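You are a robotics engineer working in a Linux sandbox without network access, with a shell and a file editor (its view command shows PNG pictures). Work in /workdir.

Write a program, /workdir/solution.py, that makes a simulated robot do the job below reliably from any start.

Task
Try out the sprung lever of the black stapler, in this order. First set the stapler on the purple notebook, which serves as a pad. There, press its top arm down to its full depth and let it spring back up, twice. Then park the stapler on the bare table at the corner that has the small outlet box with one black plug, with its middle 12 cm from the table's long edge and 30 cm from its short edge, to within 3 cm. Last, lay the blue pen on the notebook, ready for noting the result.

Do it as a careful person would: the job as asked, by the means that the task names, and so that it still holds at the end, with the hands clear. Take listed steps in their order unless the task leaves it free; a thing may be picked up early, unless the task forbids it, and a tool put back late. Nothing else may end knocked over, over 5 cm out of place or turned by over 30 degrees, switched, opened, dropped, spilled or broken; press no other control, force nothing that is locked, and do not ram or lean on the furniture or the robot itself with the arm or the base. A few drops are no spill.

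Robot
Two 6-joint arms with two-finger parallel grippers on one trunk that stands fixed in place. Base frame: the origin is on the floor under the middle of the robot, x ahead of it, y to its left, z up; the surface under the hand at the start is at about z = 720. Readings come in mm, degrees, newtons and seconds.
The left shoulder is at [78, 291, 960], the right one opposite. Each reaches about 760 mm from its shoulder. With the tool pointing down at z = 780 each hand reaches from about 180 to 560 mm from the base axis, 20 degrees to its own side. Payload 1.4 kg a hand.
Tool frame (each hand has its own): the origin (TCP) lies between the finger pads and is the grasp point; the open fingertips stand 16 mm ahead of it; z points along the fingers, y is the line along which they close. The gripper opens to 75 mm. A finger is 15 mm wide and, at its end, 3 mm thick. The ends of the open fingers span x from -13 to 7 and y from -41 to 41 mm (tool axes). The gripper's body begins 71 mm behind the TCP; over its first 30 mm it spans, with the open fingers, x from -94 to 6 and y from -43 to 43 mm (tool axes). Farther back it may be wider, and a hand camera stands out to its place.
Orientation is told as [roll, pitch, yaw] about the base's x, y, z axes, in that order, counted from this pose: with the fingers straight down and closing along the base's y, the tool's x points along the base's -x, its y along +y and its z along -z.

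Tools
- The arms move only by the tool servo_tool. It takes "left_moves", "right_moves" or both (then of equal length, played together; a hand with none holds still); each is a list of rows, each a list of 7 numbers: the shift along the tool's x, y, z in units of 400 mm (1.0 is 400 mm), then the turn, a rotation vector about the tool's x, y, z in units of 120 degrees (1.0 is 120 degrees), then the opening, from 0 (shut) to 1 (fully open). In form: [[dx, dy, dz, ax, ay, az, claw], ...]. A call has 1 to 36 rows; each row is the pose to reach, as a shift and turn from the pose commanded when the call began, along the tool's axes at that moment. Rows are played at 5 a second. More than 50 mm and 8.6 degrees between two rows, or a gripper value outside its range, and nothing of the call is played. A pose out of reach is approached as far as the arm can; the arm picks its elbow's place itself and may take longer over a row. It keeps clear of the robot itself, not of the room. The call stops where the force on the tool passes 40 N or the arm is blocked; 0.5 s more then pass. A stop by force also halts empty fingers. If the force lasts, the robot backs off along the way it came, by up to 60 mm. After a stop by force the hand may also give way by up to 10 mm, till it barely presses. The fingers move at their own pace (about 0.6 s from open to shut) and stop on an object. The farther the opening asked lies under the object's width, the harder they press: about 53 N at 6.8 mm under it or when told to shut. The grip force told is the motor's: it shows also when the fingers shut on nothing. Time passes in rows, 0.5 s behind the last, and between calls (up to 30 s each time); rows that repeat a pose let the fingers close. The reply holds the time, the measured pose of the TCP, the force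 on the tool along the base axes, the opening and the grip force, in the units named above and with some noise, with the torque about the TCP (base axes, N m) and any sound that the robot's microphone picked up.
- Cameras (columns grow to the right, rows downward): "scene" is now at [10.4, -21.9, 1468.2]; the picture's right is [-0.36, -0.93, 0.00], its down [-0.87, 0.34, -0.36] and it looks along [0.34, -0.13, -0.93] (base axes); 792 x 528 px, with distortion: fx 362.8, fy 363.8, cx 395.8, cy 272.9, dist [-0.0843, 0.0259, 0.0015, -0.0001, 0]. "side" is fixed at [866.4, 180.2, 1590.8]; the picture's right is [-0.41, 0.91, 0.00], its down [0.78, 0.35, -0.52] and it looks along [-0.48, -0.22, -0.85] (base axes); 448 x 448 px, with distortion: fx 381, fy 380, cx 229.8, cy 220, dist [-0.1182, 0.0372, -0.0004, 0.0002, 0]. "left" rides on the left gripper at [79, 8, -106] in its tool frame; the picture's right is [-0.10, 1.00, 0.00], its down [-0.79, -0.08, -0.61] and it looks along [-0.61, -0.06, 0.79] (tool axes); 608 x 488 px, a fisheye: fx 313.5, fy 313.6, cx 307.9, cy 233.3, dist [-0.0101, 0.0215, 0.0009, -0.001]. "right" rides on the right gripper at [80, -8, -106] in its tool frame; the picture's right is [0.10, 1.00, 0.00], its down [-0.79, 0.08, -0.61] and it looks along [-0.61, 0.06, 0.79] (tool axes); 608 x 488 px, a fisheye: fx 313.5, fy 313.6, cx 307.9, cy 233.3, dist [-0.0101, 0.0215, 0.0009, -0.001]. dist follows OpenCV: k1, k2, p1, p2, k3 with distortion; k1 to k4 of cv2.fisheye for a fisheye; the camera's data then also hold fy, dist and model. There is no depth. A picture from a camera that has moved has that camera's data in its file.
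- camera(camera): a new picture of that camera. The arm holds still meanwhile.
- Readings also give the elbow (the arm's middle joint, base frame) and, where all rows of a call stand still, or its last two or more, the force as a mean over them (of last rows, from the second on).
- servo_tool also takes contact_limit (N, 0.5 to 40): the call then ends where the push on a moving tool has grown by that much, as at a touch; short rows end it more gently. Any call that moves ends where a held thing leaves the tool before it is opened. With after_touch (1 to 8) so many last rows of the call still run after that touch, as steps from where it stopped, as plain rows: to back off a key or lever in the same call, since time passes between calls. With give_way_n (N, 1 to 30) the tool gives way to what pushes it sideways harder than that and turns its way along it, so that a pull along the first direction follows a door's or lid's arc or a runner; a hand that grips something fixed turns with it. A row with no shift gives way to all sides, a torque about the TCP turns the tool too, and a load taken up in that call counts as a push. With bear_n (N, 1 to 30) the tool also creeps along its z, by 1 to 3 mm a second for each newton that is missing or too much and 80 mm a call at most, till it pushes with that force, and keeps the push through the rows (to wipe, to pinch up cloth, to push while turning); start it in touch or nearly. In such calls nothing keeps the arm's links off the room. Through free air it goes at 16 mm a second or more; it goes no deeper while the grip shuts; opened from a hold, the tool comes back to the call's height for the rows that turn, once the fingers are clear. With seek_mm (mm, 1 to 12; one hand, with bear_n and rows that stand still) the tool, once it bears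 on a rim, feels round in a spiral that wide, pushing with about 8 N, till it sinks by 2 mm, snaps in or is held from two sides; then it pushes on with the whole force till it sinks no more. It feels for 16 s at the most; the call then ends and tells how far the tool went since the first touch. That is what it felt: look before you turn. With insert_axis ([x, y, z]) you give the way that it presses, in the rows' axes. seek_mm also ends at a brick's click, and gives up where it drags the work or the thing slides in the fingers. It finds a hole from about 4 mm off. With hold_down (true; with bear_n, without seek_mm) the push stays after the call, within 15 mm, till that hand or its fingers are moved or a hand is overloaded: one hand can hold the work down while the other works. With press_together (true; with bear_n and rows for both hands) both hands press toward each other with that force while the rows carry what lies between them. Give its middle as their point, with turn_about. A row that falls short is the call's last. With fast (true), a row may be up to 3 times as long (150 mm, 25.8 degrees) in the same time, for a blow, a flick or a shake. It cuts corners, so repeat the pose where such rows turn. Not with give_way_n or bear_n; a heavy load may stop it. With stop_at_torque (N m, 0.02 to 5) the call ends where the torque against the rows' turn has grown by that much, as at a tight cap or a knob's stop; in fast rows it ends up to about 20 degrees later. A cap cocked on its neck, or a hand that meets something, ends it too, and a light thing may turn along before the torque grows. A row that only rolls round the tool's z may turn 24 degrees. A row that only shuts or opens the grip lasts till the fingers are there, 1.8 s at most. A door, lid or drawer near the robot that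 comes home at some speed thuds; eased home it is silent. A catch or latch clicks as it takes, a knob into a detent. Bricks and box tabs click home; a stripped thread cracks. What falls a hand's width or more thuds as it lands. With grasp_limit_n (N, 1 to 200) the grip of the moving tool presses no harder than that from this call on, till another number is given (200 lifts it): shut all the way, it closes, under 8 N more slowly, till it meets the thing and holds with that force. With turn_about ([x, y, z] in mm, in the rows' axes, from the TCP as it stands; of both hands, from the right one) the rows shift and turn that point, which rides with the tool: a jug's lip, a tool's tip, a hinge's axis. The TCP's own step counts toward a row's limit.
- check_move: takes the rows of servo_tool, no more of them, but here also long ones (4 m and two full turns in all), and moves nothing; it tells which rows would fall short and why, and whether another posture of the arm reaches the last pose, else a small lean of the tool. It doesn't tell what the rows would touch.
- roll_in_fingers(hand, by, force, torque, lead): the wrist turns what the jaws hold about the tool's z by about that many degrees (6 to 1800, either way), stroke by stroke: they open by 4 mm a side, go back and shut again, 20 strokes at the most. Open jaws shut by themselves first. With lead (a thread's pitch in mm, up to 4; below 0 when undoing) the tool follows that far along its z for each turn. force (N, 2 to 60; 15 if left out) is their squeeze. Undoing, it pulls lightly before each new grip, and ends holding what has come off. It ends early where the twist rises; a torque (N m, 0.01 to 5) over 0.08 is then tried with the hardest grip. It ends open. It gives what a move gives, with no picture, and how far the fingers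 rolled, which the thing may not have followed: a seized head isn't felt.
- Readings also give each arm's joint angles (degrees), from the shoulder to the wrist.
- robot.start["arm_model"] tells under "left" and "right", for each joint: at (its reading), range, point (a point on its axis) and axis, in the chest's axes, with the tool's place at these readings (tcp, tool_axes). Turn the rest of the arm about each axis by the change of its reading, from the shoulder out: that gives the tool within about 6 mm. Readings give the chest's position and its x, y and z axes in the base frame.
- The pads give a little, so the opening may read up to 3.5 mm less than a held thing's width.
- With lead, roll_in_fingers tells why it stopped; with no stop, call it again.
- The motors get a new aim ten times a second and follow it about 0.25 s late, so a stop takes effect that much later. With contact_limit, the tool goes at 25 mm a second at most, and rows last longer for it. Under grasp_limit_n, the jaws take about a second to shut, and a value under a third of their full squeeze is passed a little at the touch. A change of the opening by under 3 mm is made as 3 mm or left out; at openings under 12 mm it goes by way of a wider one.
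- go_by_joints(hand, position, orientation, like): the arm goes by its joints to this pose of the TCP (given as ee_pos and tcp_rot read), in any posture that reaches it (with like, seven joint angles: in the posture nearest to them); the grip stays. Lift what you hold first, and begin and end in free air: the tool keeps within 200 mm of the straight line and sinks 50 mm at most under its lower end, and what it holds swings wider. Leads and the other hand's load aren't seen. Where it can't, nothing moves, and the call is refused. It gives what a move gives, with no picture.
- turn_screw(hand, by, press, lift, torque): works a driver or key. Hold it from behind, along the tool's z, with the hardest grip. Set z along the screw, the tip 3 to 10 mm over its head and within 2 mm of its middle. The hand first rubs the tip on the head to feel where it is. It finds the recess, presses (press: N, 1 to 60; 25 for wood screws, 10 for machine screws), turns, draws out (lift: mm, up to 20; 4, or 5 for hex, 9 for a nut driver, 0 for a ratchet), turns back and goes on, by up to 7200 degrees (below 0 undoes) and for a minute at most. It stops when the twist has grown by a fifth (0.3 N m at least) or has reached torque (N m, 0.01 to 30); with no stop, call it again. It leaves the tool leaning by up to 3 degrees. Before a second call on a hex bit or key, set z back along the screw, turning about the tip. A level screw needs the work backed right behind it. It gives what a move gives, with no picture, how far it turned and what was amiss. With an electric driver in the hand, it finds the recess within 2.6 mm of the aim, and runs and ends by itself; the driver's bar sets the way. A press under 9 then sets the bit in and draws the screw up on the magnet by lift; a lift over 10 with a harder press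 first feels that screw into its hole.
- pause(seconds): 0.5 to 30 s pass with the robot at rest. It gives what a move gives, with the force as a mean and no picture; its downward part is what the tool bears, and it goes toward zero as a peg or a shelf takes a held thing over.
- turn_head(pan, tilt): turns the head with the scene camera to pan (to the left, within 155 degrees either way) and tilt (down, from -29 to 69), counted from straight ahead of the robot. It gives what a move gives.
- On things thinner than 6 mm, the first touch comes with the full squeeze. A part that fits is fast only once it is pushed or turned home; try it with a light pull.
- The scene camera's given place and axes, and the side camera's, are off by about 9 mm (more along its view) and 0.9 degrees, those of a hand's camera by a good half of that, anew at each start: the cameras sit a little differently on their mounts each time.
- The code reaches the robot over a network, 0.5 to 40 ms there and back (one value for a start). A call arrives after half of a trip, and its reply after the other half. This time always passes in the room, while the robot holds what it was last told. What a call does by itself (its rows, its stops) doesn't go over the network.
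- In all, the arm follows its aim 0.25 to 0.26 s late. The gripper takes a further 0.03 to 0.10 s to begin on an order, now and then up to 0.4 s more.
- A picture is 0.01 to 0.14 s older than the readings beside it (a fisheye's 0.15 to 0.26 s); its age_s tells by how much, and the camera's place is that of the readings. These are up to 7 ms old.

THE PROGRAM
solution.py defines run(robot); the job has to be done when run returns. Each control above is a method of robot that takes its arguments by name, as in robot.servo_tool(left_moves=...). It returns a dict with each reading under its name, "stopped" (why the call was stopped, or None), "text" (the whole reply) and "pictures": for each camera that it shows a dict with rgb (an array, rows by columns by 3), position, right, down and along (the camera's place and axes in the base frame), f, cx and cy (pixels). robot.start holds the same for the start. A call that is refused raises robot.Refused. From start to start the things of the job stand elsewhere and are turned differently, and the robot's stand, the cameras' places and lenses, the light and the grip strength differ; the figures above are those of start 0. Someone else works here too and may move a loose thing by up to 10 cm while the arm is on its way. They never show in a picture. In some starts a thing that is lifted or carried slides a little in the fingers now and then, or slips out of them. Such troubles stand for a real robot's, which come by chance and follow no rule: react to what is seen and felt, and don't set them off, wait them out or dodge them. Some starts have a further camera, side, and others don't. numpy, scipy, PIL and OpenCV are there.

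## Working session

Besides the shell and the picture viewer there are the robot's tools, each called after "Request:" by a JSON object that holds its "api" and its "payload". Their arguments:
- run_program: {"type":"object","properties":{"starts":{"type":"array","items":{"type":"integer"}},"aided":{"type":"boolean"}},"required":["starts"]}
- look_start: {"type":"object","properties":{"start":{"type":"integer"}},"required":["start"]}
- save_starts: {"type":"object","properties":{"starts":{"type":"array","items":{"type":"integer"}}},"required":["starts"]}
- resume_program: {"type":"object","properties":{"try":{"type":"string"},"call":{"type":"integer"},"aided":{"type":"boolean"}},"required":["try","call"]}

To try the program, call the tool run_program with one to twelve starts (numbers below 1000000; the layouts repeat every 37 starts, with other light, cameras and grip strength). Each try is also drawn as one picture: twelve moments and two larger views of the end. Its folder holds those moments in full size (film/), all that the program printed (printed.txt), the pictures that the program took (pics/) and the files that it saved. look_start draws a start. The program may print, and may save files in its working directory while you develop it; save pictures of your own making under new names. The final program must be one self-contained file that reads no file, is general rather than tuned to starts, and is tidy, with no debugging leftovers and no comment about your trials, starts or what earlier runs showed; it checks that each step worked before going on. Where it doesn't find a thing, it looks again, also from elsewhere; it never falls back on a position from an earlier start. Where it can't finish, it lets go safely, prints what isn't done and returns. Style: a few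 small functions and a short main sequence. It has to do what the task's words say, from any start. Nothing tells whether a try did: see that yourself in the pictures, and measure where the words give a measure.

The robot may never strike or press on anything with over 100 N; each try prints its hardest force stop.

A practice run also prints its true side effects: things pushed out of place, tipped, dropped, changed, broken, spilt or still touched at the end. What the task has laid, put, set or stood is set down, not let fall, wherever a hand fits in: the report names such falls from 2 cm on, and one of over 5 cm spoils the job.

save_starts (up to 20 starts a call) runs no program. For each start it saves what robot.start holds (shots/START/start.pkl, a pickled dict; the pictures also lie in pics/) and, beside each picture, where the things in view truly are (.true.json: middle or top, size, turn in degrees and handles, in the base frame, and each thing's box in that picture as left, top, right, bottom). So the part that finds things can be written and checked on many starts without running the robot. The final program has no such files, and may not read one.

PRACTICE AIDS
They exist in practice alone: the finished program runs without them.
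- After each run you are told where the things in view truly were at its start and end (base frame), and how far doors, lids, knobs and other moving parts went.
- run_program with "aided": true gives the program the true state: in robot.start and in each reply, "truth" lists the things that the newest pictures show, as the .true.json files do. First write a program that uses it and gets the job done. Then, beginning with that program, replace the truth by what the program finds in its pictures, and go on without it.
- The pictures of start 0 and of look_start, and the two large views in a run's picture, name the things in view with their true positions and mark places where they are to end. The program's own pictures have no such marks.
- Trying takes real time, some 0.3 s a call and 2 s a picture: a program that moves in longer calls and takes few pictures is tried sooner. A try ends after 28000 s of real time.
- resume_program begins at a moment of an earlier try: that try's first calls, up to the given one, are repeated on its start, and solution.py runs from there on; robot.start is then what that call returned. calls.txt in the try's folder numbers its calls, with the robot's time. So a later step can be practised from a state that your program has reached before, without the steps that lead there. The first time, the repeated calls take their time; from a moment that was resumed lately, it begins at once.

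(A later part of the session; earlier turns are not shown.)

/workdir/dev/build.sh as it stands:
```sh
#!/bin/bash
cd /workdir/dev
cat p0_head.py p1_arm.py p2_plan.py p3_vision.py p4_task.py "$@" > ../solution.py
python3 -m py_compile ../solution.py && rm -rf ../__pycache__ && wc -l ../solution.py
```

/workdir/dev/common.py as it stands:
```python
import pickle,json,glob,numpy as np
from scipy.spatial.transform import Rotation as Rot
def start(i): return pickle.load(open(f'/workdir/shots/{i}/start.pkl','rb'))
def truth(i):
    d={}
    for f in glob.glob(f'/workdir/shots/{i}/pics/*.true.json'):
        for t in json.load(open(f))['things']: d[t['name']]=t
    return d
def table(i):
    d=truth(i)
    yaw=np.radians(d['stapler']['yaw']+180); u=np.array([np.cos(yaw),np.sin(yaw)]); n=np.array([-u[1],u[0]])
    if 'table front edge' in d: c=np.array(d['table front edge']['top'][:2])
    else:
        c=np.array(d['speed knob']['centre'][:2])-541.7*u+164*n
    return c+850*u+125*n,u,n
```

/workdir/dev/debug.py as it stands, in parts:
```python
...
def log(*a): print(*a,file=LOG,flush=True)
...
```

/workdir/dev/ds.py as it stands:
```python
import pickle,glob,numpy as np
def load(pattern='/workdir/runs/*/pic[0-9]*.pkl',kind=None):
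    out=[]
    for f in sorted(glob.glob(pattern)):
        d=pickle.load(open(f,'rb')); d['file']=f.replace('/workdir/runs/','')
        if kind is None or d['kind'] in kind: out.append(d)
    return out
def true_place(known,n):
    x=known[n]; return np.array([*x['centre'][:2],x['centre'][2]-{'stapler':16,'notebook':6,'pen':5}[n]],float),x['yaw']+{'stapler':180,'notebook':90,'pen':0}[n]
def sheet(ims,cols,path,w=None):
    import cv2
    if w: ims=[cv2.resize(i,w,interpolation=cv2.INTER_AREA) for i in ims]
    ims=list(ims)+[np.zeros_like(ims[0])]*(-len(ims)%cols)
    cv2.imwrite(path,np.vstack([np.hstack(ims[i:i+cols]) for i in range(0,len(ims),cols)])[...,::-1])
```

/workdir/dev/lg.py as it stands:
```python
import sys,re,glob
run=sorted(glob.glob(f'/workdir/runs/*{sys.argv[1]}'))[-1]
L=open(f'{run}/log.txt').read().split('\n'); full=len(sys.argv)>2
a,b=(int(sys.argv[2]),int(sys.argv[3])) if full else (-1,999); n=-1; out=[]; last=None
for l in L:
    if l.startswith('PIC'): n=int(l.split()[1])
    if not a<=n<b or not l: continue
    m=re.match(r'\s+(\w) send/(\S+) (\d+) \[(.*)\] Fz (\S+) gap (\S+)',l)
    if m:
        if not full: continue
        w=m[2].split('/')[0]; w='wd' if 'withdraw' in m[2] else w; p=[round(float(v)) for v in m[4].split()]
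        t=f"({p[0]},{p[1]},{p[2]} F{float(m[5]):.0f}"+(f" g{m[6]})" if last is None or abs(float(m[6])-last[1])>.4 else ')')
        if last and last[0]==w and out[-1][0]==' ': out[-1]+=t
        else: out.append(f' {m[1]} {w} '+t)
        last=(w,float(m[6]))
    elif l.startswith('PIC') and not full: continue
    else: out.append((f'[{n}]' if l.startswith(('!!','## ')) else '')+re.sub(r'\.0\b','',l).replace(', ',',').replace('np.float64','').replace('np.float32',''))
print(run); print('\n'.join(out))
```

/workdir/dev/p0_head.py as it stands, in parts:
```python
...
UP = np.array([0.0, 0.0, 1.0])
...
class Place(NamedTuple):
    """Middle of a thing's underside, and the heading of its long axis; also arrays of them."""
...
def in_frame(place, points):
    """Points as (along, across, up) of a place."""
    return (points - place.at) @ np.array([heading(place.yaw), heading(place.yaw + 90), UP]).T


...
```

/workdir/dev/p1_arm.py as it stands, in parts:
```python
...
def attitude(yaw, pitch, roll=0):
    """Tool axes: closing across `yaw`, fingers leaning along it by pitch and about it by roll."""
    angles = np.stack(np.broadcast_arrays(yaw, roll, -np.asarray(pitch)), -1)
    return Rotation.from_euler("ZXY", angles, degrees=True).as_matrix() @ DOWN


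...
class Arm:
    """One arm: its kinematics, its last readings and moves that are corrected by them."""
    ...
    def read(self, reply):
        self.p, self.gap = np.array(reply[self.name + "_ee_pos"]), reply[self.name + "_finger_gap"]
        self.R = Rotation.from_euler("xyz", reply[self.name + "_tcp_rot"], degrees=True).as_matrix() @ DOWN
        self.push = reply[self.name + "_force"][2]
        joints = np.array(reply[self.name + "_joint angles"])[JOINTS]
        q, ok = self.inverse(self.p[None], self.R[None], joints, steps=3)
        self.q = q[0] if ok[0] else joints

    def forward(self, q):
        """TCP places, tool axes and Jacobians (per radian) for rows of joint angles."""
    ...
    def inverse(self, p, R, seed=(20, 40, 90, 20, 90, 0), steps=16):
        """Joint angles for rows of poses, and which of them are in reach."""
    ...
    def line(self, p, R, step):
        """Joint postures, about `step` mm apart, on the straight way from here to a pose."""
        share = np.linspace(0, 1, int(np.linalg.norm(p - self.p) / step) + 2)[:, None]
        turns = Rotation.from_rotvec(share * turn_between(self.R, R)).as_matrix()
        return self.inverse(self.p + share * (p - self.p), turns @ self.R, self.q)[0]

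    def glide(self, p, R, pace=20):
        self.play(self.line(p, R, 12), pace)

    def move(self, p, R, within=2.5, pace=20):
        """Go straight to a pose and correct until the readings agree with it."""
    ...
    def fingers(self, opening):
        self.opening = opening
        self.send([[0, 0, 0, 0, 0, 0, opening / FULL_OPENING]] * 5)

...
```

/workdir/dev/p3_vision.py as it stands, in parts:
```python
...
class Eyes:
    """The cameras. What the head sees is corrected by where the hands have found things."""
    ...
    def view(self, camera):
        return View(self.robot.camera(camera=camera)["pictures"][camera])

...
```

```bash
cd /workdir/dev; python3 lg.py 012_start0; python3 lg.py 012_start23 0 9 | cut -c1-700
```

```text
/workdir/runs/012_start0
# survey notebook(322,-165,720 y35)[(0.91)] stapler(642,-6,720 y44)[(0.73),(0.31),(0.31)] pen(717,159,720 y176)[(0.5),(0.25),(0.05)] park [587.9  35.8] raw [587.9  35.8] [198. 372.] o1 perr 68
[0]## STEP set the stapler on the notebook presses 0
# plan stapler ('right',[0,41,0,-18],'(322,-165,733 y60)',32)
# fit stapler (642,-6,720 y44)->(634,1,720 y42) s7650 c0.92 [-3.4  1.2  4.4]
# fit stapler (642,-6,720 y-136)->(631,-6,720 y-137) s7146 c0.87 [-7.8  3.1  3.2]
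# fit stapler (634,1,720 y42)->(632,-1,720 y42) s16906 c0.81 [-3.4 -0.6  8.1]
# fit stapler (632,-1,720 y42)->(631,-3,720 y41) s19108 c0.73 [-2.1 -1.2  9. ]
# nbshift [0. 0. 0.]
# survey notebook(315,-158,720 y34)[(0.78)] stapler(312,-160,733 y61)[(0.82),(0.31),(0.35)] pen(710,166,720 y176)[(0.5),(0.25),(0.16)] park [580.7  43.3] raw [588.2  36. ] [195. 372.] o1 perr 337
[5]## STEP press the stapler twice presses 0
# press right [0,18,0,0]
# fit stapler (312,-160,733 y61)->(314,-159,733 y58) s6251 c0.77 [-3.7  0.5  0.4]
# fit stapler (312,-160,733 y-119)->(314,-161,733 y-121) s5818 c0.72 [-4.4 -0.   2.9]
# fit stapler (314,-159,733 y58)->(307,-157,733 y58) s16157 c0.84 [-3.4  0.3  4.7]
# fit stapler (307,-157,733 y58)->(308,-158,733 y58) s16699 c0.85 [-3.1  0.8  5.2]
# fit stapler (308,-158,733 y58)->(309,-158,733 y58) s15728 c0.87 [-3.8  1.2  4.3]
# fit stapler (309,-158,733 y58)->(310,-158,733 y57) s16078 c0.87 [-3.8  1.   5. ]
# survey notebook(317,-157,720 y34)[(0.79)] stapler(316,-157,733 y61)[(0.81),(0.31),(0.34)] pen(710,166,720 y176)[(0.49),(0.24),(0.16)] park [580.5  43.2] raw [587.8  35.7] [201. 369.] o1 perr 332
[11]## STEP park the stapler presses 2
# plan stapler ('left',[180,31,0,8],'(581,43,720 y132)',32)
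# fit stapler (316,-157,733 y61)->(316,-159,733 y62) s7198 c0.89 [-0.7  0.3  2.4]
# fit stapler (316,-157,733 y-119)->(312,-166,733 y-119) s6739 c0.87 [-3.9  1.5  0.2]
# fit stapler (316,-159,733 y62)->(316,-159,733 y62) s13660 c0.74 [-1.7  0.8  5.7]
# fit stapler (316,-159,733 y62)->(319,-156,733 y62) s17827 c0.72 [-0.8  0.1  8.2]
# survey notebook(316,-158,720 y35)[(0.91)] stapler(580,45,720 y135)[(0.79),(0.31),(0.34)] pen(710,166,720 y176)[(0.5),(0.24),(0.16)] park [580.5  42.9] raw [587.9  35.6] [204. 369.] o1 perr 3
[15]## STEP lay the pen on the notebook presses 2
# plan pen ('left',[180,41,0,18],'(316,-158,733 y72)',80)
# fit pen (710,166,720 y176)->(716,153,720 y176) s941 c0.86 [-0.6 -2.4 -4.4]
# fit pen (710,166,720 y-4)->(704,228,720 y-0) s-39 c0.00 [-1.4  0.2  0.3]
# fit pen (716,153,720 y176)->(708,151,720 y176) s2164 c0.84 [ 0.6 -2.2 -1.7]
# fit pen (708,151,720 y176)->(701,151,720 y176) s1508 c0.61 [-0.4 -2.5 -0.4]
# nbshift [0. 0. 0.]
# survey notebook(318,-159,720 y35)[(0.88)] stapler(581,43,720 y135)[(0.79),(0.31),(0.31)] pen(313,-165,733 y72)[(0.79),(0.24),(0.17)] park [581.6  40.8] raw [588.   35.8] [201. 369.] o1 perr 2
[20]## STEP None presses 2
/workdir/runs/012_start23
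PIC 0 scene all_views survey
# survey notebook(283,-187,720 y123)[(0.88)] stapler(548,-23,720 y42)[(0.73),(0.3),(0.34)] pen(696,214,720 y-103)[(0.43),(0.11),(0.23)] park [506.7  43.3] raw [506.7  43.3] [186. 390.] o1 perr 78
[0]## STEP set the stapler on the notebook presses 0
# plan stapler ('right',[0,25,0,-5],'(283,-187,733 y96)',32)
 r swing (509,-62,884 F-1 g75.0)
 r move (502,-65,825 F1)
PIC 1 right first_look g
# fit stapler (548,-23,720 y42)->(561,-16,720 y44) s7690 c0.92 [-4.3  4.4  5.5]
# fit stapler (548,-23,720 y-138)->(557,-19,720 y-135) s7303 c0.90 [-5.7  5.9  6.9]
 r move (560,-22,811 F-1)(556,-20,802 F-1)(558,-20,811 F-1)(558,-18,812 F0)(556,-22,803 F0)
PIC 2 right next_look g
# fit stapler (561,-16,720 y44)->(560,-16,720 y44) s16071 c0.85 [-2.6  3.1 13.9]
 r move (557,-20,808 F-0 g62.0)
 r sink (558,-18,800 F2)(557,-19,793 F0)(555,-20,785 F1)(556,-18,783 F2)(557,-18,777 F2)(558,-19,770 F2)(557,-19,762 F2)(557,-19,756 F2)
PIC 3 right next_look g
# fit stapler (560,-16,720 y44)->(558,-16,720 y44) s23685 c0.67 [-0.9  1.7 14.8]
 r fingers (556,-19,753 F1 g33.4)
 r move (549,-23,772 F-5)(556,-19,788 F-4)
 r carry (519,-45,785 F-4)(486,-65,788 F1 g35.2)(447,-88,787 F-1)(410,-117,786 F0)(379,-135,788 F-2)(337,-161,786 F-4)
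 r move (288,-189,785 F-4)(290,-189,784 F1)(290,-187,784 F1)(291,-189,784 F3)(290,-187,785 F-0)
PIC 4 scene notebook_shift g
# nbshift [-98.7 -41.    0. ]
 r move (250,-207,793 F3)(250,-207,792 F3)(250,-207,792 F3)(250,-207,792 F3)(250,-207,793 F-1)(250,-207,792 F4)(250,-207,792 F3)(250,-207,792 F4)(250,-207,792 F4)(250,-207,792 F4)
 r carry (281,-185,768 F9)(384,-130,784 F-1)(406,-114,785 F-1)(446,-93,785 F-2)(479,-66,785 F-1)(521,-43,785 F-3)
 r move (556,-22,786 F-2)(556,-20,774 F2)(556,-20,774 F5)(556,-19,773 F7)(556,-19,773 F7)(556,-19,772 F8)
 r sink (557,-18,771 F11)
 r fingers (560,-13,749 F1 g59.2)
[4]!! move_thing the right hand did not get where it was sent
[4]!! send the right arm was stopped: stopped in row 14 (right hand): the force on the tool passed its limit at 40 N (the readings are from after the stop); the commanded pose is now the measured one
 r wd (513,-38,837 F-3)(493,-48,787 F-4)(484,-54,804 F-4 g75.0)
PIC 5 scene all_views survey
PIC 6 scene all_views survey
PIC 7 scene all_views survey
PIC 8 scene all_views survey
```

View /workdir/runs/012_start23/film.png

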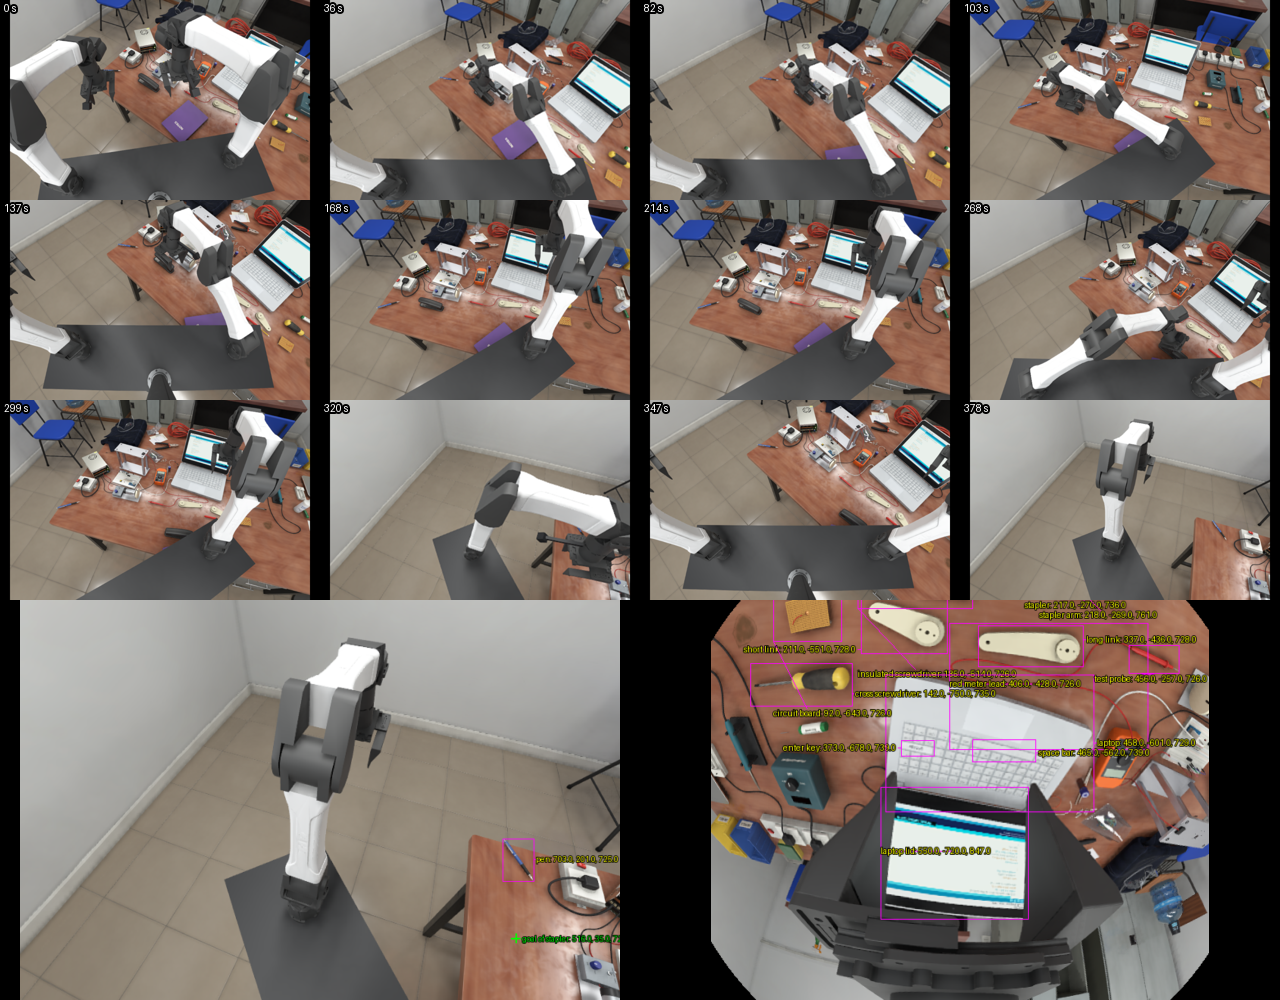

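```bash
cd /workdir/dev; ls ../runs/012_start23/film ../runs/012_start23/pics | head -60 | tr '\n' ' '; sed -n 20,62p ../runs/012_start23/calls.txt | cut -c1-110; python3 - <<'E'
import pickle,cv2
from ds import sheet
L=[pickle.load(open(f'/workdir/runs/012_start23/v{i:03d}.pkl','rb')) for i in (3,4)]
sheet([L[0]['cam']['rgb'],L[1]['cam']['rgb'][150:528,250:720]],2,'/workdir/tmp/a.png',(600,480))
E
```

```text
../runs/012_start23/film: 00_0s.png 01_36s.png 02_82s.png 03_103s.png 04_137s.png 05_168s.png 06_214s.png 07_268s.png 08_299s.png 09_320s.png 10_347s.png 11_378s.png  ../runs/012_start23/pics: 000_left.json 000_left.png 000_right.json 000_right.png 000_scene.json 000_scene.png 000_side.json 000_side.png 005_scene.json 005_scene.png 009_right.json 009_right.png 016_right.json 016_right.png 028_right.json 028_right.png 046_scene.json 046_scene.png 080_scene.json 080_scene.png 082_scene.json 082_scene.png 085_scene.json 085_scene.png 087_scene.json 087_scene.png 089_scene.json 089_scene.png 090_side.json 090_side.png 103_scene.json 103_scene.png 105_scene.json 105_scene.png 107_scene.json 107_scene.png 109_scene.json 109_scene.png 111_scene.json 111_scene.png 112_side.json 112_side.png 124_scene.json 124_scene.png 126_scene.json 20 35.7 s servo_tool
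21 36.8 s servo_tool
22 37.9 s servo_tool
23 37.9 s camera
24 40.1 s servo_tool
25 42.3 s servo_tool
26 43.6 s servo_tool
27 45.1 s servo_tool
28 46.7 s servo_tool
29 48.2 s servo_tool
30 49.7 s servo_tool
31 51.2 s servo_tool
32 52.8 s servo_tool
33 54.3 s servo_tool
34 55.4 s servo_tool
35 56.5 s servo_tool
36 57.7 s servo_tool
37 58.8 s servo_tool
38 58.8 s camera
39 61.2 s servo_tool
40 61.9 s servo_tool
41 62.6 s servo_tool
42 63.4 s servo_tool
43 64.1 s servo_tool
44 64.8 s servo_tool
45 65.5 s servo_tool
46 66.3 s servo_tool
47 67.0 s servo_tool
48 67.8 s servo_tool
49 69.7 s servo_tool
50 71.8 s servo_tool
51 73.1 s servo_tool
52 74.7 s servo_tool
53 76.2 s servo_tool
54 77.7 s servo_tool
55 79.2 s servo_tool
56 80.8 s servo_tool
57 81.9 s servo_tool
58 83.0 s servo_tool
59 84.2 s servo_tool
60 85.3 s servo_tool
61 86.4 s servo_tool
62 88.2 s servo_tool
```

View /workdir/tmp/a.png

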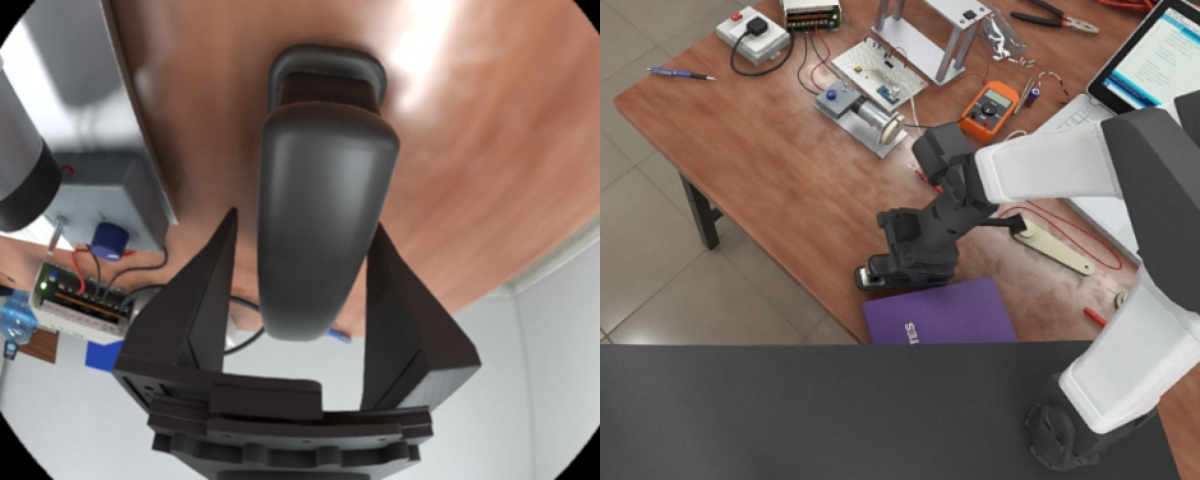

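```bash
cd /workdir/dev; for r in 009_start0 010_start4 010_start6 010_start9 010_start10 010_start11 010_start23; do echo $r $(grep -E "carry|put_down" ../runs/$r/log.txt | sed 's/.*gap //' | awk '{if (NR==1 || ($1-p>0.6) || (p-$1>0.6)) printf "%s ", $1; p=$1}'); done
cat > x_slide.py <<'E'

def run(robot):
    robot.start.setdefault("arm_model", None)
    arm = Arm(robot, "right"); eyes = Eyes(robot, [arm]); arm.opening = 62
    def snap(tag):
        eyes.view("right"); s = KNOWN["stapler"]
        R = arm.R; c = np.array(s["centre"], float)
        log("#", tag, arm.p, "gap", arm.gap, "centre-tcp (along,across,up)", in_frame(Place(arm.p, s["yaw"] + 180), c), "yaw", s["yaw"], "tilt", s["tilt"], s["foot_top_z"], KNOWN["stapler arm"]["now"])
    snap("open"); arm.fingers(0); arm.holding = True; snap("shut")
    p0, R = arm.p.copy(), arm.R
    arm.move(p0 + 35 * UP, R, within=5, pace=10); snap("lift")
    try:
        for k in (1, 2, 3, 2, 1, 0, 1, 2, 3, 2, 1, 0, 1, 2, 3, 2, 1, 0):
            arm.glide(p0 + 35 * UP + k * np.array([-42, -22, 0]), R); snap(f"leg{k}")
    except Trouble as t:
        log("# trouble", t); snap("after")
E
./build.sh debug.py x_slide.py
```

```text
009_start0 34.5 PIC 60.4 34.7 PIC 59.7 8.7 PIC 27.7
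010_start4 34.5 PIC 34.5 60.3 34.8 PIC 34.8 59.7 8.4 PIC 8.4 28.4
010_start6 34.7 PIC 34.4 60.5 34.7 PIC 34.7 59.5 8.7 PIC 8.7 27.6
010_start9 34.7 PIC 34.4 59.5 34.1 PIC 34.1 60.1 8.7 PIC 8.7 27.6
010_start10 34.8 PIC 34.8 59.6 35.2 PIC 35.2 60.3 8.4 PIC
010_start11 34.6 PIC 34.6 59.6 8.2 PIC 8.6 PIC 8.6 27.6
010_start23 33.8 PIC 33.8 59.8 34.2 PIC 34.2 60.2
1027 ../solution.py
```

Request:
{"api": "resume_program", "payload": {"try": "012_start23", "call": 22, "aided": true}}

```text
start 23: the program ran to its end; ended at 74 s after 43 calls; force stops 0; side effects: stapler arm is still touched; picture: runs/013_start23/film.png
truly, at the start (base frame, mm): stapler middle [556.0, -29.0, 736.0], turned -135.0 degrees; notebook middle [293.0, -195.0, 726.0], turned 33.0 degrees; stapler arm middle [556.0, -30.0, 761.0], turned to -0.0 degrees (shut 0.0, open 9.0); table front edge top [131.0, -357.0, 720.0], turned -135.0 degrees; pen middle [703.0, 201.0, 725.0], turned -100.0 degrees; test probe middle [456.0, -257.0, 726.0], turned -135.0 degrees; printed wheel middle [545.0, -194.0, 760.0], turned to 0.0 degrees (shut 0.0, open 360.0); motor test rig middle [595.0, -143.0, 751.0], turned -135.0 degrees; USB cable middle [554.0, -312.0, 735.0]; long link middle [337.0, -436.0, 728.0], turned -127.0 degrees; speed knob middle [630.0, -90.0, 752.0], turned to 0.0 degrees (shut 0.0, open 270.0); red meter lead middle [406.0, -428.0, 726.0]; USB plug middle [637.0, -209.0, 752.0], turned -141.0 degrees; black meter lead middle [658.0, -176.0, 732.0]; meter dial middle [597.0, -379.0, 755.0], turned to 0.0 degrees (shut 0.0, open 270.0)
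truly, at the end (base frame, mm): stapler middle [563.0, -21.0, 742.0], turned -135.0 degrees; notebook middle [293.0, -195.0, 726.0], turned 33.0 degrees; stapler arm middle [562.0, -22.0, 767.0], turned to -0.0 degrees (shut 0.0, open 9.0); table front edge top [131.0, -357.0, 720.0], turned -135.0 degrees; pen middle [703.0, 201.0, 725.0], turned -100.0 degrees; speed knob middle [630.0, -90.0, 752.0], turned to 0.0 degrees (shut 0.0, open 270.0); motor test rig middle [595.0, -143.0, 751.0], turned -135.0 degrees; direction switch middle [646.0, -116.0, 756.0], turned to -0.0 degrees (shut -25.0, open 25.0); printed wheel middle [545.0, -194.0, 760.0], turned to 0.0 degrees (shut 0.0, open 360.0); motor return lead middle [730.0, -45.0, 726.0]; black meter lead middle [658.0, -176.0, 732.0]; motor lead middle [741.0, -75.0, 726.0]; USB plug middle [637.0, -209.0, 752.0], turned -141.0 degrees; test button middle [712.0, -149.0, 735.0], slid to -0.0 (shut 0.0, open 2.0); power supply cord middle [744.0, 39.0, 735.0]; link wire middle [692.0, -182.0, 731.0], turned -141.0 degrees
truly, parts that move: stapler arm turns from 0 (shut) to 9 (open) degrees: -0 at the start, -0 to 0.3 on the way, -0 at the end; printed wheel turns from 0 (shut) to 360 (open) degrees: 0 at the start, 0 to 0 on the way, 0 at the end; speed knob turns from 0 (shut) to 270 (open) degrees: 0 at the start, 0 to 0 on the way, 0 at the end; meter dial turns from 0 (shut) to 270 (open) degrees: 0 at the start, 0 to 0 on the way, 0 at the end; space bar slides from 0 (shut) to 2 (open) mm: -0 at the start, -0 to -0 on the way, -0 at the end; enter key slides from 0 (shut) to 2 (open) mm: -0 at the start, -0 to -0 on the way, -0 at the end; laptop lid turns from 0 (shut) to 130 (open) degrees: 112.1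 at the start, 112.1 to 112.1 on the way, 112.1 at the end; test button slides from 0 (shut) to 2 (open) mm: -0 at the start, -0 to -0 on the way, -0 at the end
```

```bash
cd /workdir/dev; grep '^#' ../runs/013_start23/log.txt | sed 's/centre-tcp (along,across,up)/d/' | cut -c1-150; grep -E "^PIC" ../runs/010_start23/log.txt | sed -n 3,7p | cut -c1-110; python3 lg.py 010_start23 3 6 | grep -v PIC | cut -c1-330
```

```text
# open [556.9 -18.6 755.6] gap 62.0 d [ -8.   -6.7 -19.6] yaw -135.0 tilt 0 [720.0, 752.0] -0.0
# shut [555.9 -19.1 753.1] gap 33.6 d [ -6.2  -7.8 -17.1] yaw -135.0 tilt 0 [720.0, 752.0] 0.2
# lift [554.5 -19.6 785.3] gap 33.6 d [ -7.   -7.7 -19.3] yaw -135.0 tilt 1 [749.0, 783.0] -0.0
# leg1 [513.7 -39.6 789.8] gap 33.6 d [ -5.7  -7.6 -18.8] yaw -135.0 tilt 0 [755.0, 787.0] -0.0
# leg2 [476.  -59.2 792.9] gap 35.2 d [  5.9  -8.2 -49.9] yaw -136.0 tilt 5 [720.0, 766.0] -0.0
# leg3 [430.8 -85.8 791.7] gap 35.2 d [  6.4  -6.6 -49.7] yaw -135.0 tilt 5 [720.0, 765.0] -0.0
# leg2 [462.  -69.8 784.5] gap 35.0 d [  2.8  -5.8 -48.5] yaw -136.0 tilt 1 [720.0, 753.0] 0.3
# leg1 [514.3 -41.2 786.9] gap 35.0 d [  3.6  -7.4 -49.9] yaw -136.0 tilt 1 [720.0, 755.0] -0.0
# leg0 [554.9 -20.7 788. ] gap 35.0 d [  2.7  -5.9 -50. ] yaw -135.0 tilt 1 [720.0, 756.0] -0.0
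# leg1 [521.6 -35.7 790.5] gap 35.0 d [  3.6  -8.3 -50.5] yaw -135.0 tilt 3 [720.0, 759.0] -0.0
# leg2 [471.3 -62.1 787.4] gap 35.0 d [  3.4  -7.5 -50.4] yaw -135.0 tilt 1 [720.0, 755.0] -0.0
# leg3 [429.  -85.6 787.1] gap 35.0 d [  4.1  -7.3 -50.1] yaw -136.0 tilt 1 [720.0, 755.0] -0.0
# leg2 [471.2 -65.6 787.3] gap 35.0 d [  3.8  -5.8 -49.3] yaw -135.0 tilt 1 [721.0, 755.0] -0.0
# leg1 [514.2 -40.5 790.7] gap 35.0 d [  3.9  -7.2 -49.7] yaw -136.0 tilt 1 [723.0, 758.0] -0.0
# leg0 [551.7 -22.6 787.2] gap 35.0 d [  2.8  -4.7 -50.2] yaw -136.0 tilt 1 [720.0, 754.0] -0.0
# leg1 [521.  -35.7 789.7] gap 35.0 d [  4.7  -8.  -50.7] yaw -135.0 tilt 2 [720.0, 758.0] -0.0
# leg2 [470.2 -63.4 787.1] gap 35.0 d [  3.8  -7.3 -50.1] yaw -136.0 tilt 1 [720.0, 754.0] -0.0
# leg3 [426.2 -85.5 785.9] gap 35.0 d [  3.2  -7.9 -49.9] yaw -136.0 tilt 1 [720.0, 752.0] -0.0
# leg2 [474.7 -65.6 789.3] gap 35.0 d [  4.3  -6.1 -49.3] yaw -136.0 tilt 1 [723.0, 757.0] -0.0
# leg1 [511.3 -40.  787.8] gap 35.0 d [  2.6  -8.3 -49.8] yaw -135.0 tilt 1 [721.0, 755.0] -0.0
# leg0 [557.9 -19.7 791.6] gap 35.0 d [  2.7  -4.5 -49.6] yaw -135.0 tilt 1 [725.0, 759.0] -0.0
PIC 2 hand stapler ([556.0, -29.0, 736.0], -135.0, 0) ([293.0, -195.0, 726.0], 33.0, 0) ([703.0, 201.0, 725.0]
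PIC 3 hand stapler ([556.0, -29.0, 736.0], -135.0, 0) ([293.0, -195.0, 726.0], 33.0, 0) ([703.0, 201.0, 725.0]
PIC 4 hand stapler ([293.0, -192.0, 772.0], -84.0, 4) ([293.0, -195.0, 726.0], 33.0, 0) ([703.0, 201.0, 725.0]
PIC 5 carrying ([293.0, -192.0, 772.0], -84.0, 4) ([293.0, -195.0, 726.0], 33.0, 0) ([703.0, 201.0, 725.0], -1
PIC 6 survey ([291.0, -195.0, 749.0], -84.0, 0) ([293.0, -195.0, 726.0], 33.0, 0) ([703.0, 201.0, 725.0], -100
/workdir/runs/010_start23
 r fingers (552,-30,754 F1 g33.8)
 r move (545,-34,772 F-5)(554,-29,789 F-5)(551,-29,787 F-1)
 r carry (511,-64,781 F-3)(467,-87,782 F-3)(422,-117,782 F-4)(378,-145,785 F-6)(338,-173,786 F-4)
 r move (295,-198,785 F-4)
 r move (292,-201,777 F-1)(295,-198,785 F-5)(292,-201,779 F-1)(295,-199,783 F-4)(294,-201,781 F-2)
 r sink (293,-202,778 F-0)(293,-201,776 F1)(291,-202,775 F-1)(291,-202,773 F-1)(292,-201,771 F-1)(292,-201,769 F-1)(291,-201,766 F-0)(292,-200,765 F-1)
 r fingers (292,-200,765 F1 g59.8)
 r wd (294,-199,830 F-2)(302,-266,899 F-2)(290,-529,994 F2 g74.8)
```

```bash
cd /workdir/dev; grep -nE "send|PIC" ../runs/012_start23/log.txt | sed -n 66,76p | cut -c1-120; sed -n 66,80p ../runs/012_start23/calls.txt; python3 - <<'E'
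import types
from common import start
exec(''.join(open(f).read() for f in ('p0_head.py','p1_arm.py','p2_plan.py')))
np.set_printoptions(precision=0,suppress=True,linewidth=160)
rb=types.SimpleNamespace(start=start(23)); a=Arm(rb,'right')
a.p=np.array([560,-13,749.]); a.R=attitude(44,25); a.q=a.inverse(a.p[None],a.R[None])[0][0]
Q=a.line(np.array([560,-13,910.]),a.R,24); P=a.forward(Q)[0]
for q,p in zip(Q,P): print(q,p)
E
```

```text
75:PIC 5 scene all_views survey
76:PIC 6 scene all_views survey
77:PIC 7 scene all_views survey
78:PIC 8 scene all_views survey
79:PIC 9 scene all_views survey
80:PIC 10 side survey g
84:  l send/swing/reach/pick_up/transfer 30 [354.5  10.7 968.9] Fz -2.6 gap 75.0
85:  l send/move/reach/pick_up/transfer 13 [369.2   6.4 954.3] Fz 2.8 gap 74.8
86:  l send/move/reach/pick_up/transfer 12 [369.2   6.3 954.3] Fz 2.9 gap 74.8
87:  l send/move/reach/pick_up/transfer 12 [369.2   6.3 954.2] Fz 2.9 gap 74.8
88:  l send/move/reach/pick_up/transfer 12 [369.3   6.2 954.2] Fz 3.2 gap 74.8
66 95.6 s camera
67 97.2 s turn_head
68 97.2 s camera
69 102.7 s turn_head
70 102.7 s camera
71 104.7 s turn_head
72 104.7 s camera
73 107.0 s turn_head
74 107.0 s camera
75 107.7 s camera
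76 113.4 s servo_tool
77 114.4 s servo_tool
78 115.1 s servo_tool
79 115.8 s servo_tool
80 116.6 s servo_tool
[ 29.  72.  45.  39.  84. -14.] [560. -13. 749.]
[ 29.  70.  44.  42.  84. -14.] [560. -13. 772.]
[ 29.  68.  41.  46.  84. -14.] [560. -13. 795.]
[ 29.  68.  37.  51.  84. -14.] [560. -13. 818.]
[ 29.  68.  31.  56.  84. -14.] [560. -13. 841.]
[ 29.  71.  24.  65.  84. -14.] [548. -19. 845.]
[ 29.  71.  24.  73.  84. -14.] [518. -37. 836.]
[ 29.  75.  24.  88.  84. -14.] [454. -72. 815.]
```

```bash
cd /workdir/dev; ls; cat build.sh; cat p0_head.py p1_arm.py
```

```text
aided_eyes.py
build.sh
common.py
debug.py
ds.py
fit_model.py
kin.py
lg.py
lib0.py
p0_head.py
p1_arm.py
p2_old.py
p2_plan.py
p3_vision.py
p4_old.py
p4_task.py
t_flip.py
t_flip2.py
t_hand.py
t_maps.py
t_plan.py
t_scene.py
vis0.py
x_slide.py
#!/bin/bash
cd /workdir/dev
cat p0_head.py p1_arm.py p2_plan.py p3_vision.py p4_task.py "$@" > ../solution.py
python3 -m py_compile ../solution.py && rm -rf ../__pycache__ && wc -l ../solution.py
"""Try out the stapler on the notebook, park it at the table's corner, lay the pen on the notebook.

The head's camera surveys the table before every step and so also checks the step before it; a
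hand's camera guides the last stretch. Lengths are in mm, angles in degrees, forces in N, and
places are in the robot's base frame.
"""
from collections import Counter
from itertools import product
from typing import NamedTuple

import cv2
import numpy as np
from scipy.spatial.transform import Rotation

TABLE = 720.0
UP = np.array([0.0, 0.0, 1.0])
SIZE = {"notebook": (210, 155, 13), "stapler": (150, 38, 56), "pen": (142, 10, 10)}
PARK_FROM_SHORT_EDGE, PARK_FROM_LONG_EDGE = 300, 120


class Trouble(Exception):
    """A step did not work out."""


class Moved(Trouble):
    """A thing is not where it was expected."""


class Place(NamedTuple):
    """Middle of a thing's underside, and the heading of its long axis; also arrays of them."""
    at: np.ndarray
    yaw: float


class Corner(NamedTuple):
    """The table's corner, with the directions along its long edge and into the table."""
    at: np.ndarray
    along: np.ndarray
    inward: np.ndarray

    def parking(self):
        return self.at + PARK_FROM_SHORT_EDGE * self.along + PARK_FROM_LONG_EDGE * self.inward

    def distances(self, points):
        """Distances of points from the short and from the long edge."""
        return (points - self.at) @ np.array([self.along, self.inward]).T


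def heading(yaw):
    a = np.radians(yaw)
    return np.stack([np.cos(a), np.sin(a), 0 * a], -1)


def wrap(angle, period=360):
    return (angle + period / 2) % period - period / 2


def apart(a, b):
    return np.linalg.norm((a - b)[..., :2], axis=-1)


def in_frame(place, points):
    """Points as (along, across, up) of a place."""
    return (points - place.at) @ np.array([heading(place.yaw), heading(place.yaw + 90), UP]).T


def placed(place, points):
    """Points that are given as (along, across, up) of a place, or of each of many."""
    axes = np.stack(np.broadcast_arrays(heading(place.yaw), heading(place.yaw + 90), UP), -2)
    return place.at[..., None, :] + points @ axes


def outline(name, place):
    """Points round a thing's underside."""
    length, width, _ = SIZE[name]
    return placed(place, np.array(list(product(np.linspace(-length, length, 7), (-width, width), [0]))) / 2)


def margin_on(notebook, points):
    """How far points lie inside the notebook's edges."""
    return (np.array(SIZE["notebook"][:2]) / 2 - np.abs(in_frame(notebook, points))[..., :2]).min(-1)


# ---------------------------------------------------------------- arms

JOINTS = [0, 1, 3, 4, 5, 6]
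FRICTION = np.array([0.25, 0.75, 0.35, 0.25, 0.3, 0.25])   # how far a joint trails its aim
ASIDE = np.array([-45.0, 10, 88, 70, 90, 0])               # posture clear of the head's view
BENT_ELBOW = 24
DOWN = np.diag([-1.0, 1, -1])
FULL_OPENING = 75


def attitude(yaw, pitch, roll=0):
    """Tool axes: closing across `yaw`, fingers leaning along it by pitch and about it by roll."""
    angles = np.stack(np.broadcast_arrays(yaw, roll, -np.asarray(pitch)), -1)
    return Rotation.from_euler("ZXY", angles, degrees=True).as_matrix() @ DOWN


def turn_between(a, b):
    """Rotation vector (base axes, radians) that takes axes a to axes b."""
    return Rotation.from_matrix(b @ np.swapaxes(a, -1, -2)).as_rotvec()


class Arm:
    """One arm: its kinematics, its last readings and moves that are corrected by them."""

    def __init__(self, robot, name):
        self.robot, self.name = robot, name
        model, chest = robot.start["arm_model"][name], np.array(robot.start["chest position"])
        self.zero, self.limits, points, axes = (
            np.array(model[key], float)[JOINTS] for key in ("at", "range", "point", "axis"))
        self.limits[2, 0] = BENT_ELBOW
        self.points, self.axes = points + chest, axes / np.linalg.norm(axes, axis=1)[:, None]
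        self.tcp = model["tcp"] + chest
        self.tool = Rotation.from_matrix(np.transpose(model["tool_axes"])).as_matrix()
        self.lead, self.opening, self.holding, self.failed = np.zeros(6), FULL_OPENING, False, []
        self.read(robot.start)

    def read(self, reply):
        self.p, self.gap = np.array(reply[self.name + "_ee_pos"]), reply[self.name + "_finger_gap"]
        self.R = Rotation.from_euler("xyz", reply[self.name + "_tcp_rot"], degrees=True).as_matrix() @ DOWN
        self.push = reply[self.name + "_force"][2]
        joints = np.array(reply[self.name + "_joint angles"])[JOINTS]
        q, ok = self.inverse(self.p[None], self.R[None], joints, steps=3)
        self.q = q[0] if ok[0] else joints

    def forward(self, q):
        """TCP places, tool axes and Jacobians (per radian) for rows of joint angles."""
        R, shift = np.tile(np.eye(3), (len(q), 1, 1)), np.zeros((len(q), 3))
        axes, points = [], []
        for axis, point, angle in zip(self.axes, self.points, np.radians(q - self.zero).T):
            axes.append(R @ axis)
            points.append(R @ point + shift)
            R = R @ Rotation.from_rotvec(angle[:, None] * axis).as_matrix()
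            shift = points[-1] - R @ point
        p, axes = R @ self.tcp + shift, np.stack(axes, 1)
        jacobian = np.concatenate([np.cross(axes, p[:, None] - np.stack(points, 1)), 200 * axes], 2)
        return p, R @ self.tool, np.swapaxes(jacobian, 1, 2)

    def inverse(self, p, R, seed=(20, 40, 90, 20, 90, 0), steps=16):
        """Joint angles for rows of poses, and which of them are in reach."""
        q = np.broadcast_to(np.array(seed, float), (len(p), 6))
        for _ in range(steps):
            now_p, now_R, J = self.forward(q)
            miss = np.concatenate([p - now_p, 200 * turn_between(now_R, R)], 1)
            Jt = np.swapaxes(J, 1, 2)
            change = np.degrees(np.linalg.solve(Jt @ J + 20 * np.eye(6), Jt @ miss[..., None])[..., 0])
            change /= np.maximum(1, np.abs(change).max(1, keepdims=True) / 25)
            q = np.clip(q + change, *self.limits.T)
        return q, np.linalg.norm(miss, axis=1) < 1.5

    def play(self, path, pace):
        """Follow joint postures from the first on, `pace` mm a row, ahead of each joint by its friction."""
        aims = [path[0] + self.lead]
        for before, q in zip(path, path[1:]):
            self.lead = np.clip(self.lead + 3 * (q - before), -FRICTION, FRICTION)
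            aims.append(q + self.lead)
        p, R, _ = self.forward(np.array(aims))
        lengths = np.maximum(np.linalg.norm(np.diff(p, axis=0), axis=1) / pace,
                             np.linalg.norm(turn_between(R[:-1], R[1:]), axis=1) / 0.11)
        marks = np.r_[0, np.cumsum(lengths + 1e-6)]
        ticks = np.linspace(0, marks[-1], int(marks[-1]) + 2)
        p, R, _ = self.forward(np.transpose([np.interp(ticks, marks, a) for a in np.transpose(aims)]))
        for i in range(0, len(p) - 1, 34):
            shifts = (p[i + 1:i + 35] - p[i]) @ R[i] / 400
            turns = Rotation.from_matrix(R[i].T @ R[i + 1:i + 35]).as_rotvec(degrees=True) / 120
            rows = np.c_[shifts, turns, np.full(len(shifts), self.opening / FULL_OPENING)].tolist()
            self.send(rows + rows[-1:] * 2)

    def send(self, rows):
        reply = self.robot.servo_tool(**{self.name + "_moves": rows})
        self.read(reply)
        if self.holding and self.gap < 3:
            self.holding = False
            raise Trouble("it slipped out of the fingers")
        if reply["stopped"]:
            self.lead = np.zeros(6)
            raise Trouble(f"the {self.name} arm was stopped: {reply['stopped']}")

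    def swing(self, *postures):
        """Go through postures by the joints, in free air."""
        self.play(np.concatenate([np.linspace(a, b, 21) for a, b in zip([self.q, *postures], postures)]), 40)

    def line(self, p, R, step):
        """Joint postures, about `step` mm apart, on the straight way from here to a pose."""
        share = np.linspace(0, 1, int(np.linalg.norm(p - self.p) / step) + 2)[:, None]
        turns = Rotation.from_rotvec(share * turn_between(self.R, R)).as_matrix()
        return self.inverse(self.p + share * (p - self.p), turns @ self.R, self.q)[0]

    def glide(self, p, R, pace=20):
        self.play(self.line(p, R, 12), pace)

    def move(self, p, R, within=2.5, pace=20):
        """Go straight to a pose and correct until the readings agree with it."""
        for _ in range(5):
            self.glide(p, R, pace)
            if np.linalg.norm(p - self.p) < within:
                break
        if np.linalg.norm(p - self.p) > within + 12:
            raise Trouble(f"the {self.name} hand did not get where it was sent")

    def fingers(self, opening):
        self.opening = opening
        self.send([[0, 0, 0, 0, 0, 0, opening / FULL_OPENING]] * 5)

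    def sink(self, p, R, force, give, step=2.5):
        """Feel the way down to p. True if something bears `force`, or holds the hand up by `give` mm."""
        path = self.line(np.r_[p[:2], p[2] - give - step], R, step)
        pushes, strained = [], False
        for k, height in enumerate(self.forward(path)[0][1:, 2]):
            self.play(path[k:k + 2], pace=10)
            pushes.append(self.push)
            load = self.push - min(np.mean(pushes[:3]), 2.0)
            if self.p[2] - height > give or load > 1.8 * force or (strained and load > force):
                return True
            if self.p[2] < p[2] + step / 2:
                return False
            strained = load > force
        return True

    def reach(self, p, R):
        """From aside to a pose near the table, coming down from above."""
        high = self.inverse((p + 60 * UP)[None], R[None])[0][0]
        self.swing(np.r_[high[0], ASIDE[1:]], high)
        self.move(p, R, within=6)

    def withdraw(self):
        """Lift the hand clear of the things and swing it aside. What it still holds is set down first."""
        if self.holding:
            self.sink(np.r_[self.p[:2], TABLE], self.R, force=4, give=7)
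            self.let_go()
        if np.abs(self.q - ASIDE).max() > 5:
            if self.p[2] < TABLE + 150:
                self.glide(np.r_[self.p[:2], TABLE + 190], self.R)
            self.opening = FULL_OPENING
            self.swing(np.r_[self.q[0], ASIDE[1:]], ASIDE)

    def let_go(self):
        self.holding = False
        self.fingers(self.gap + 24)
```

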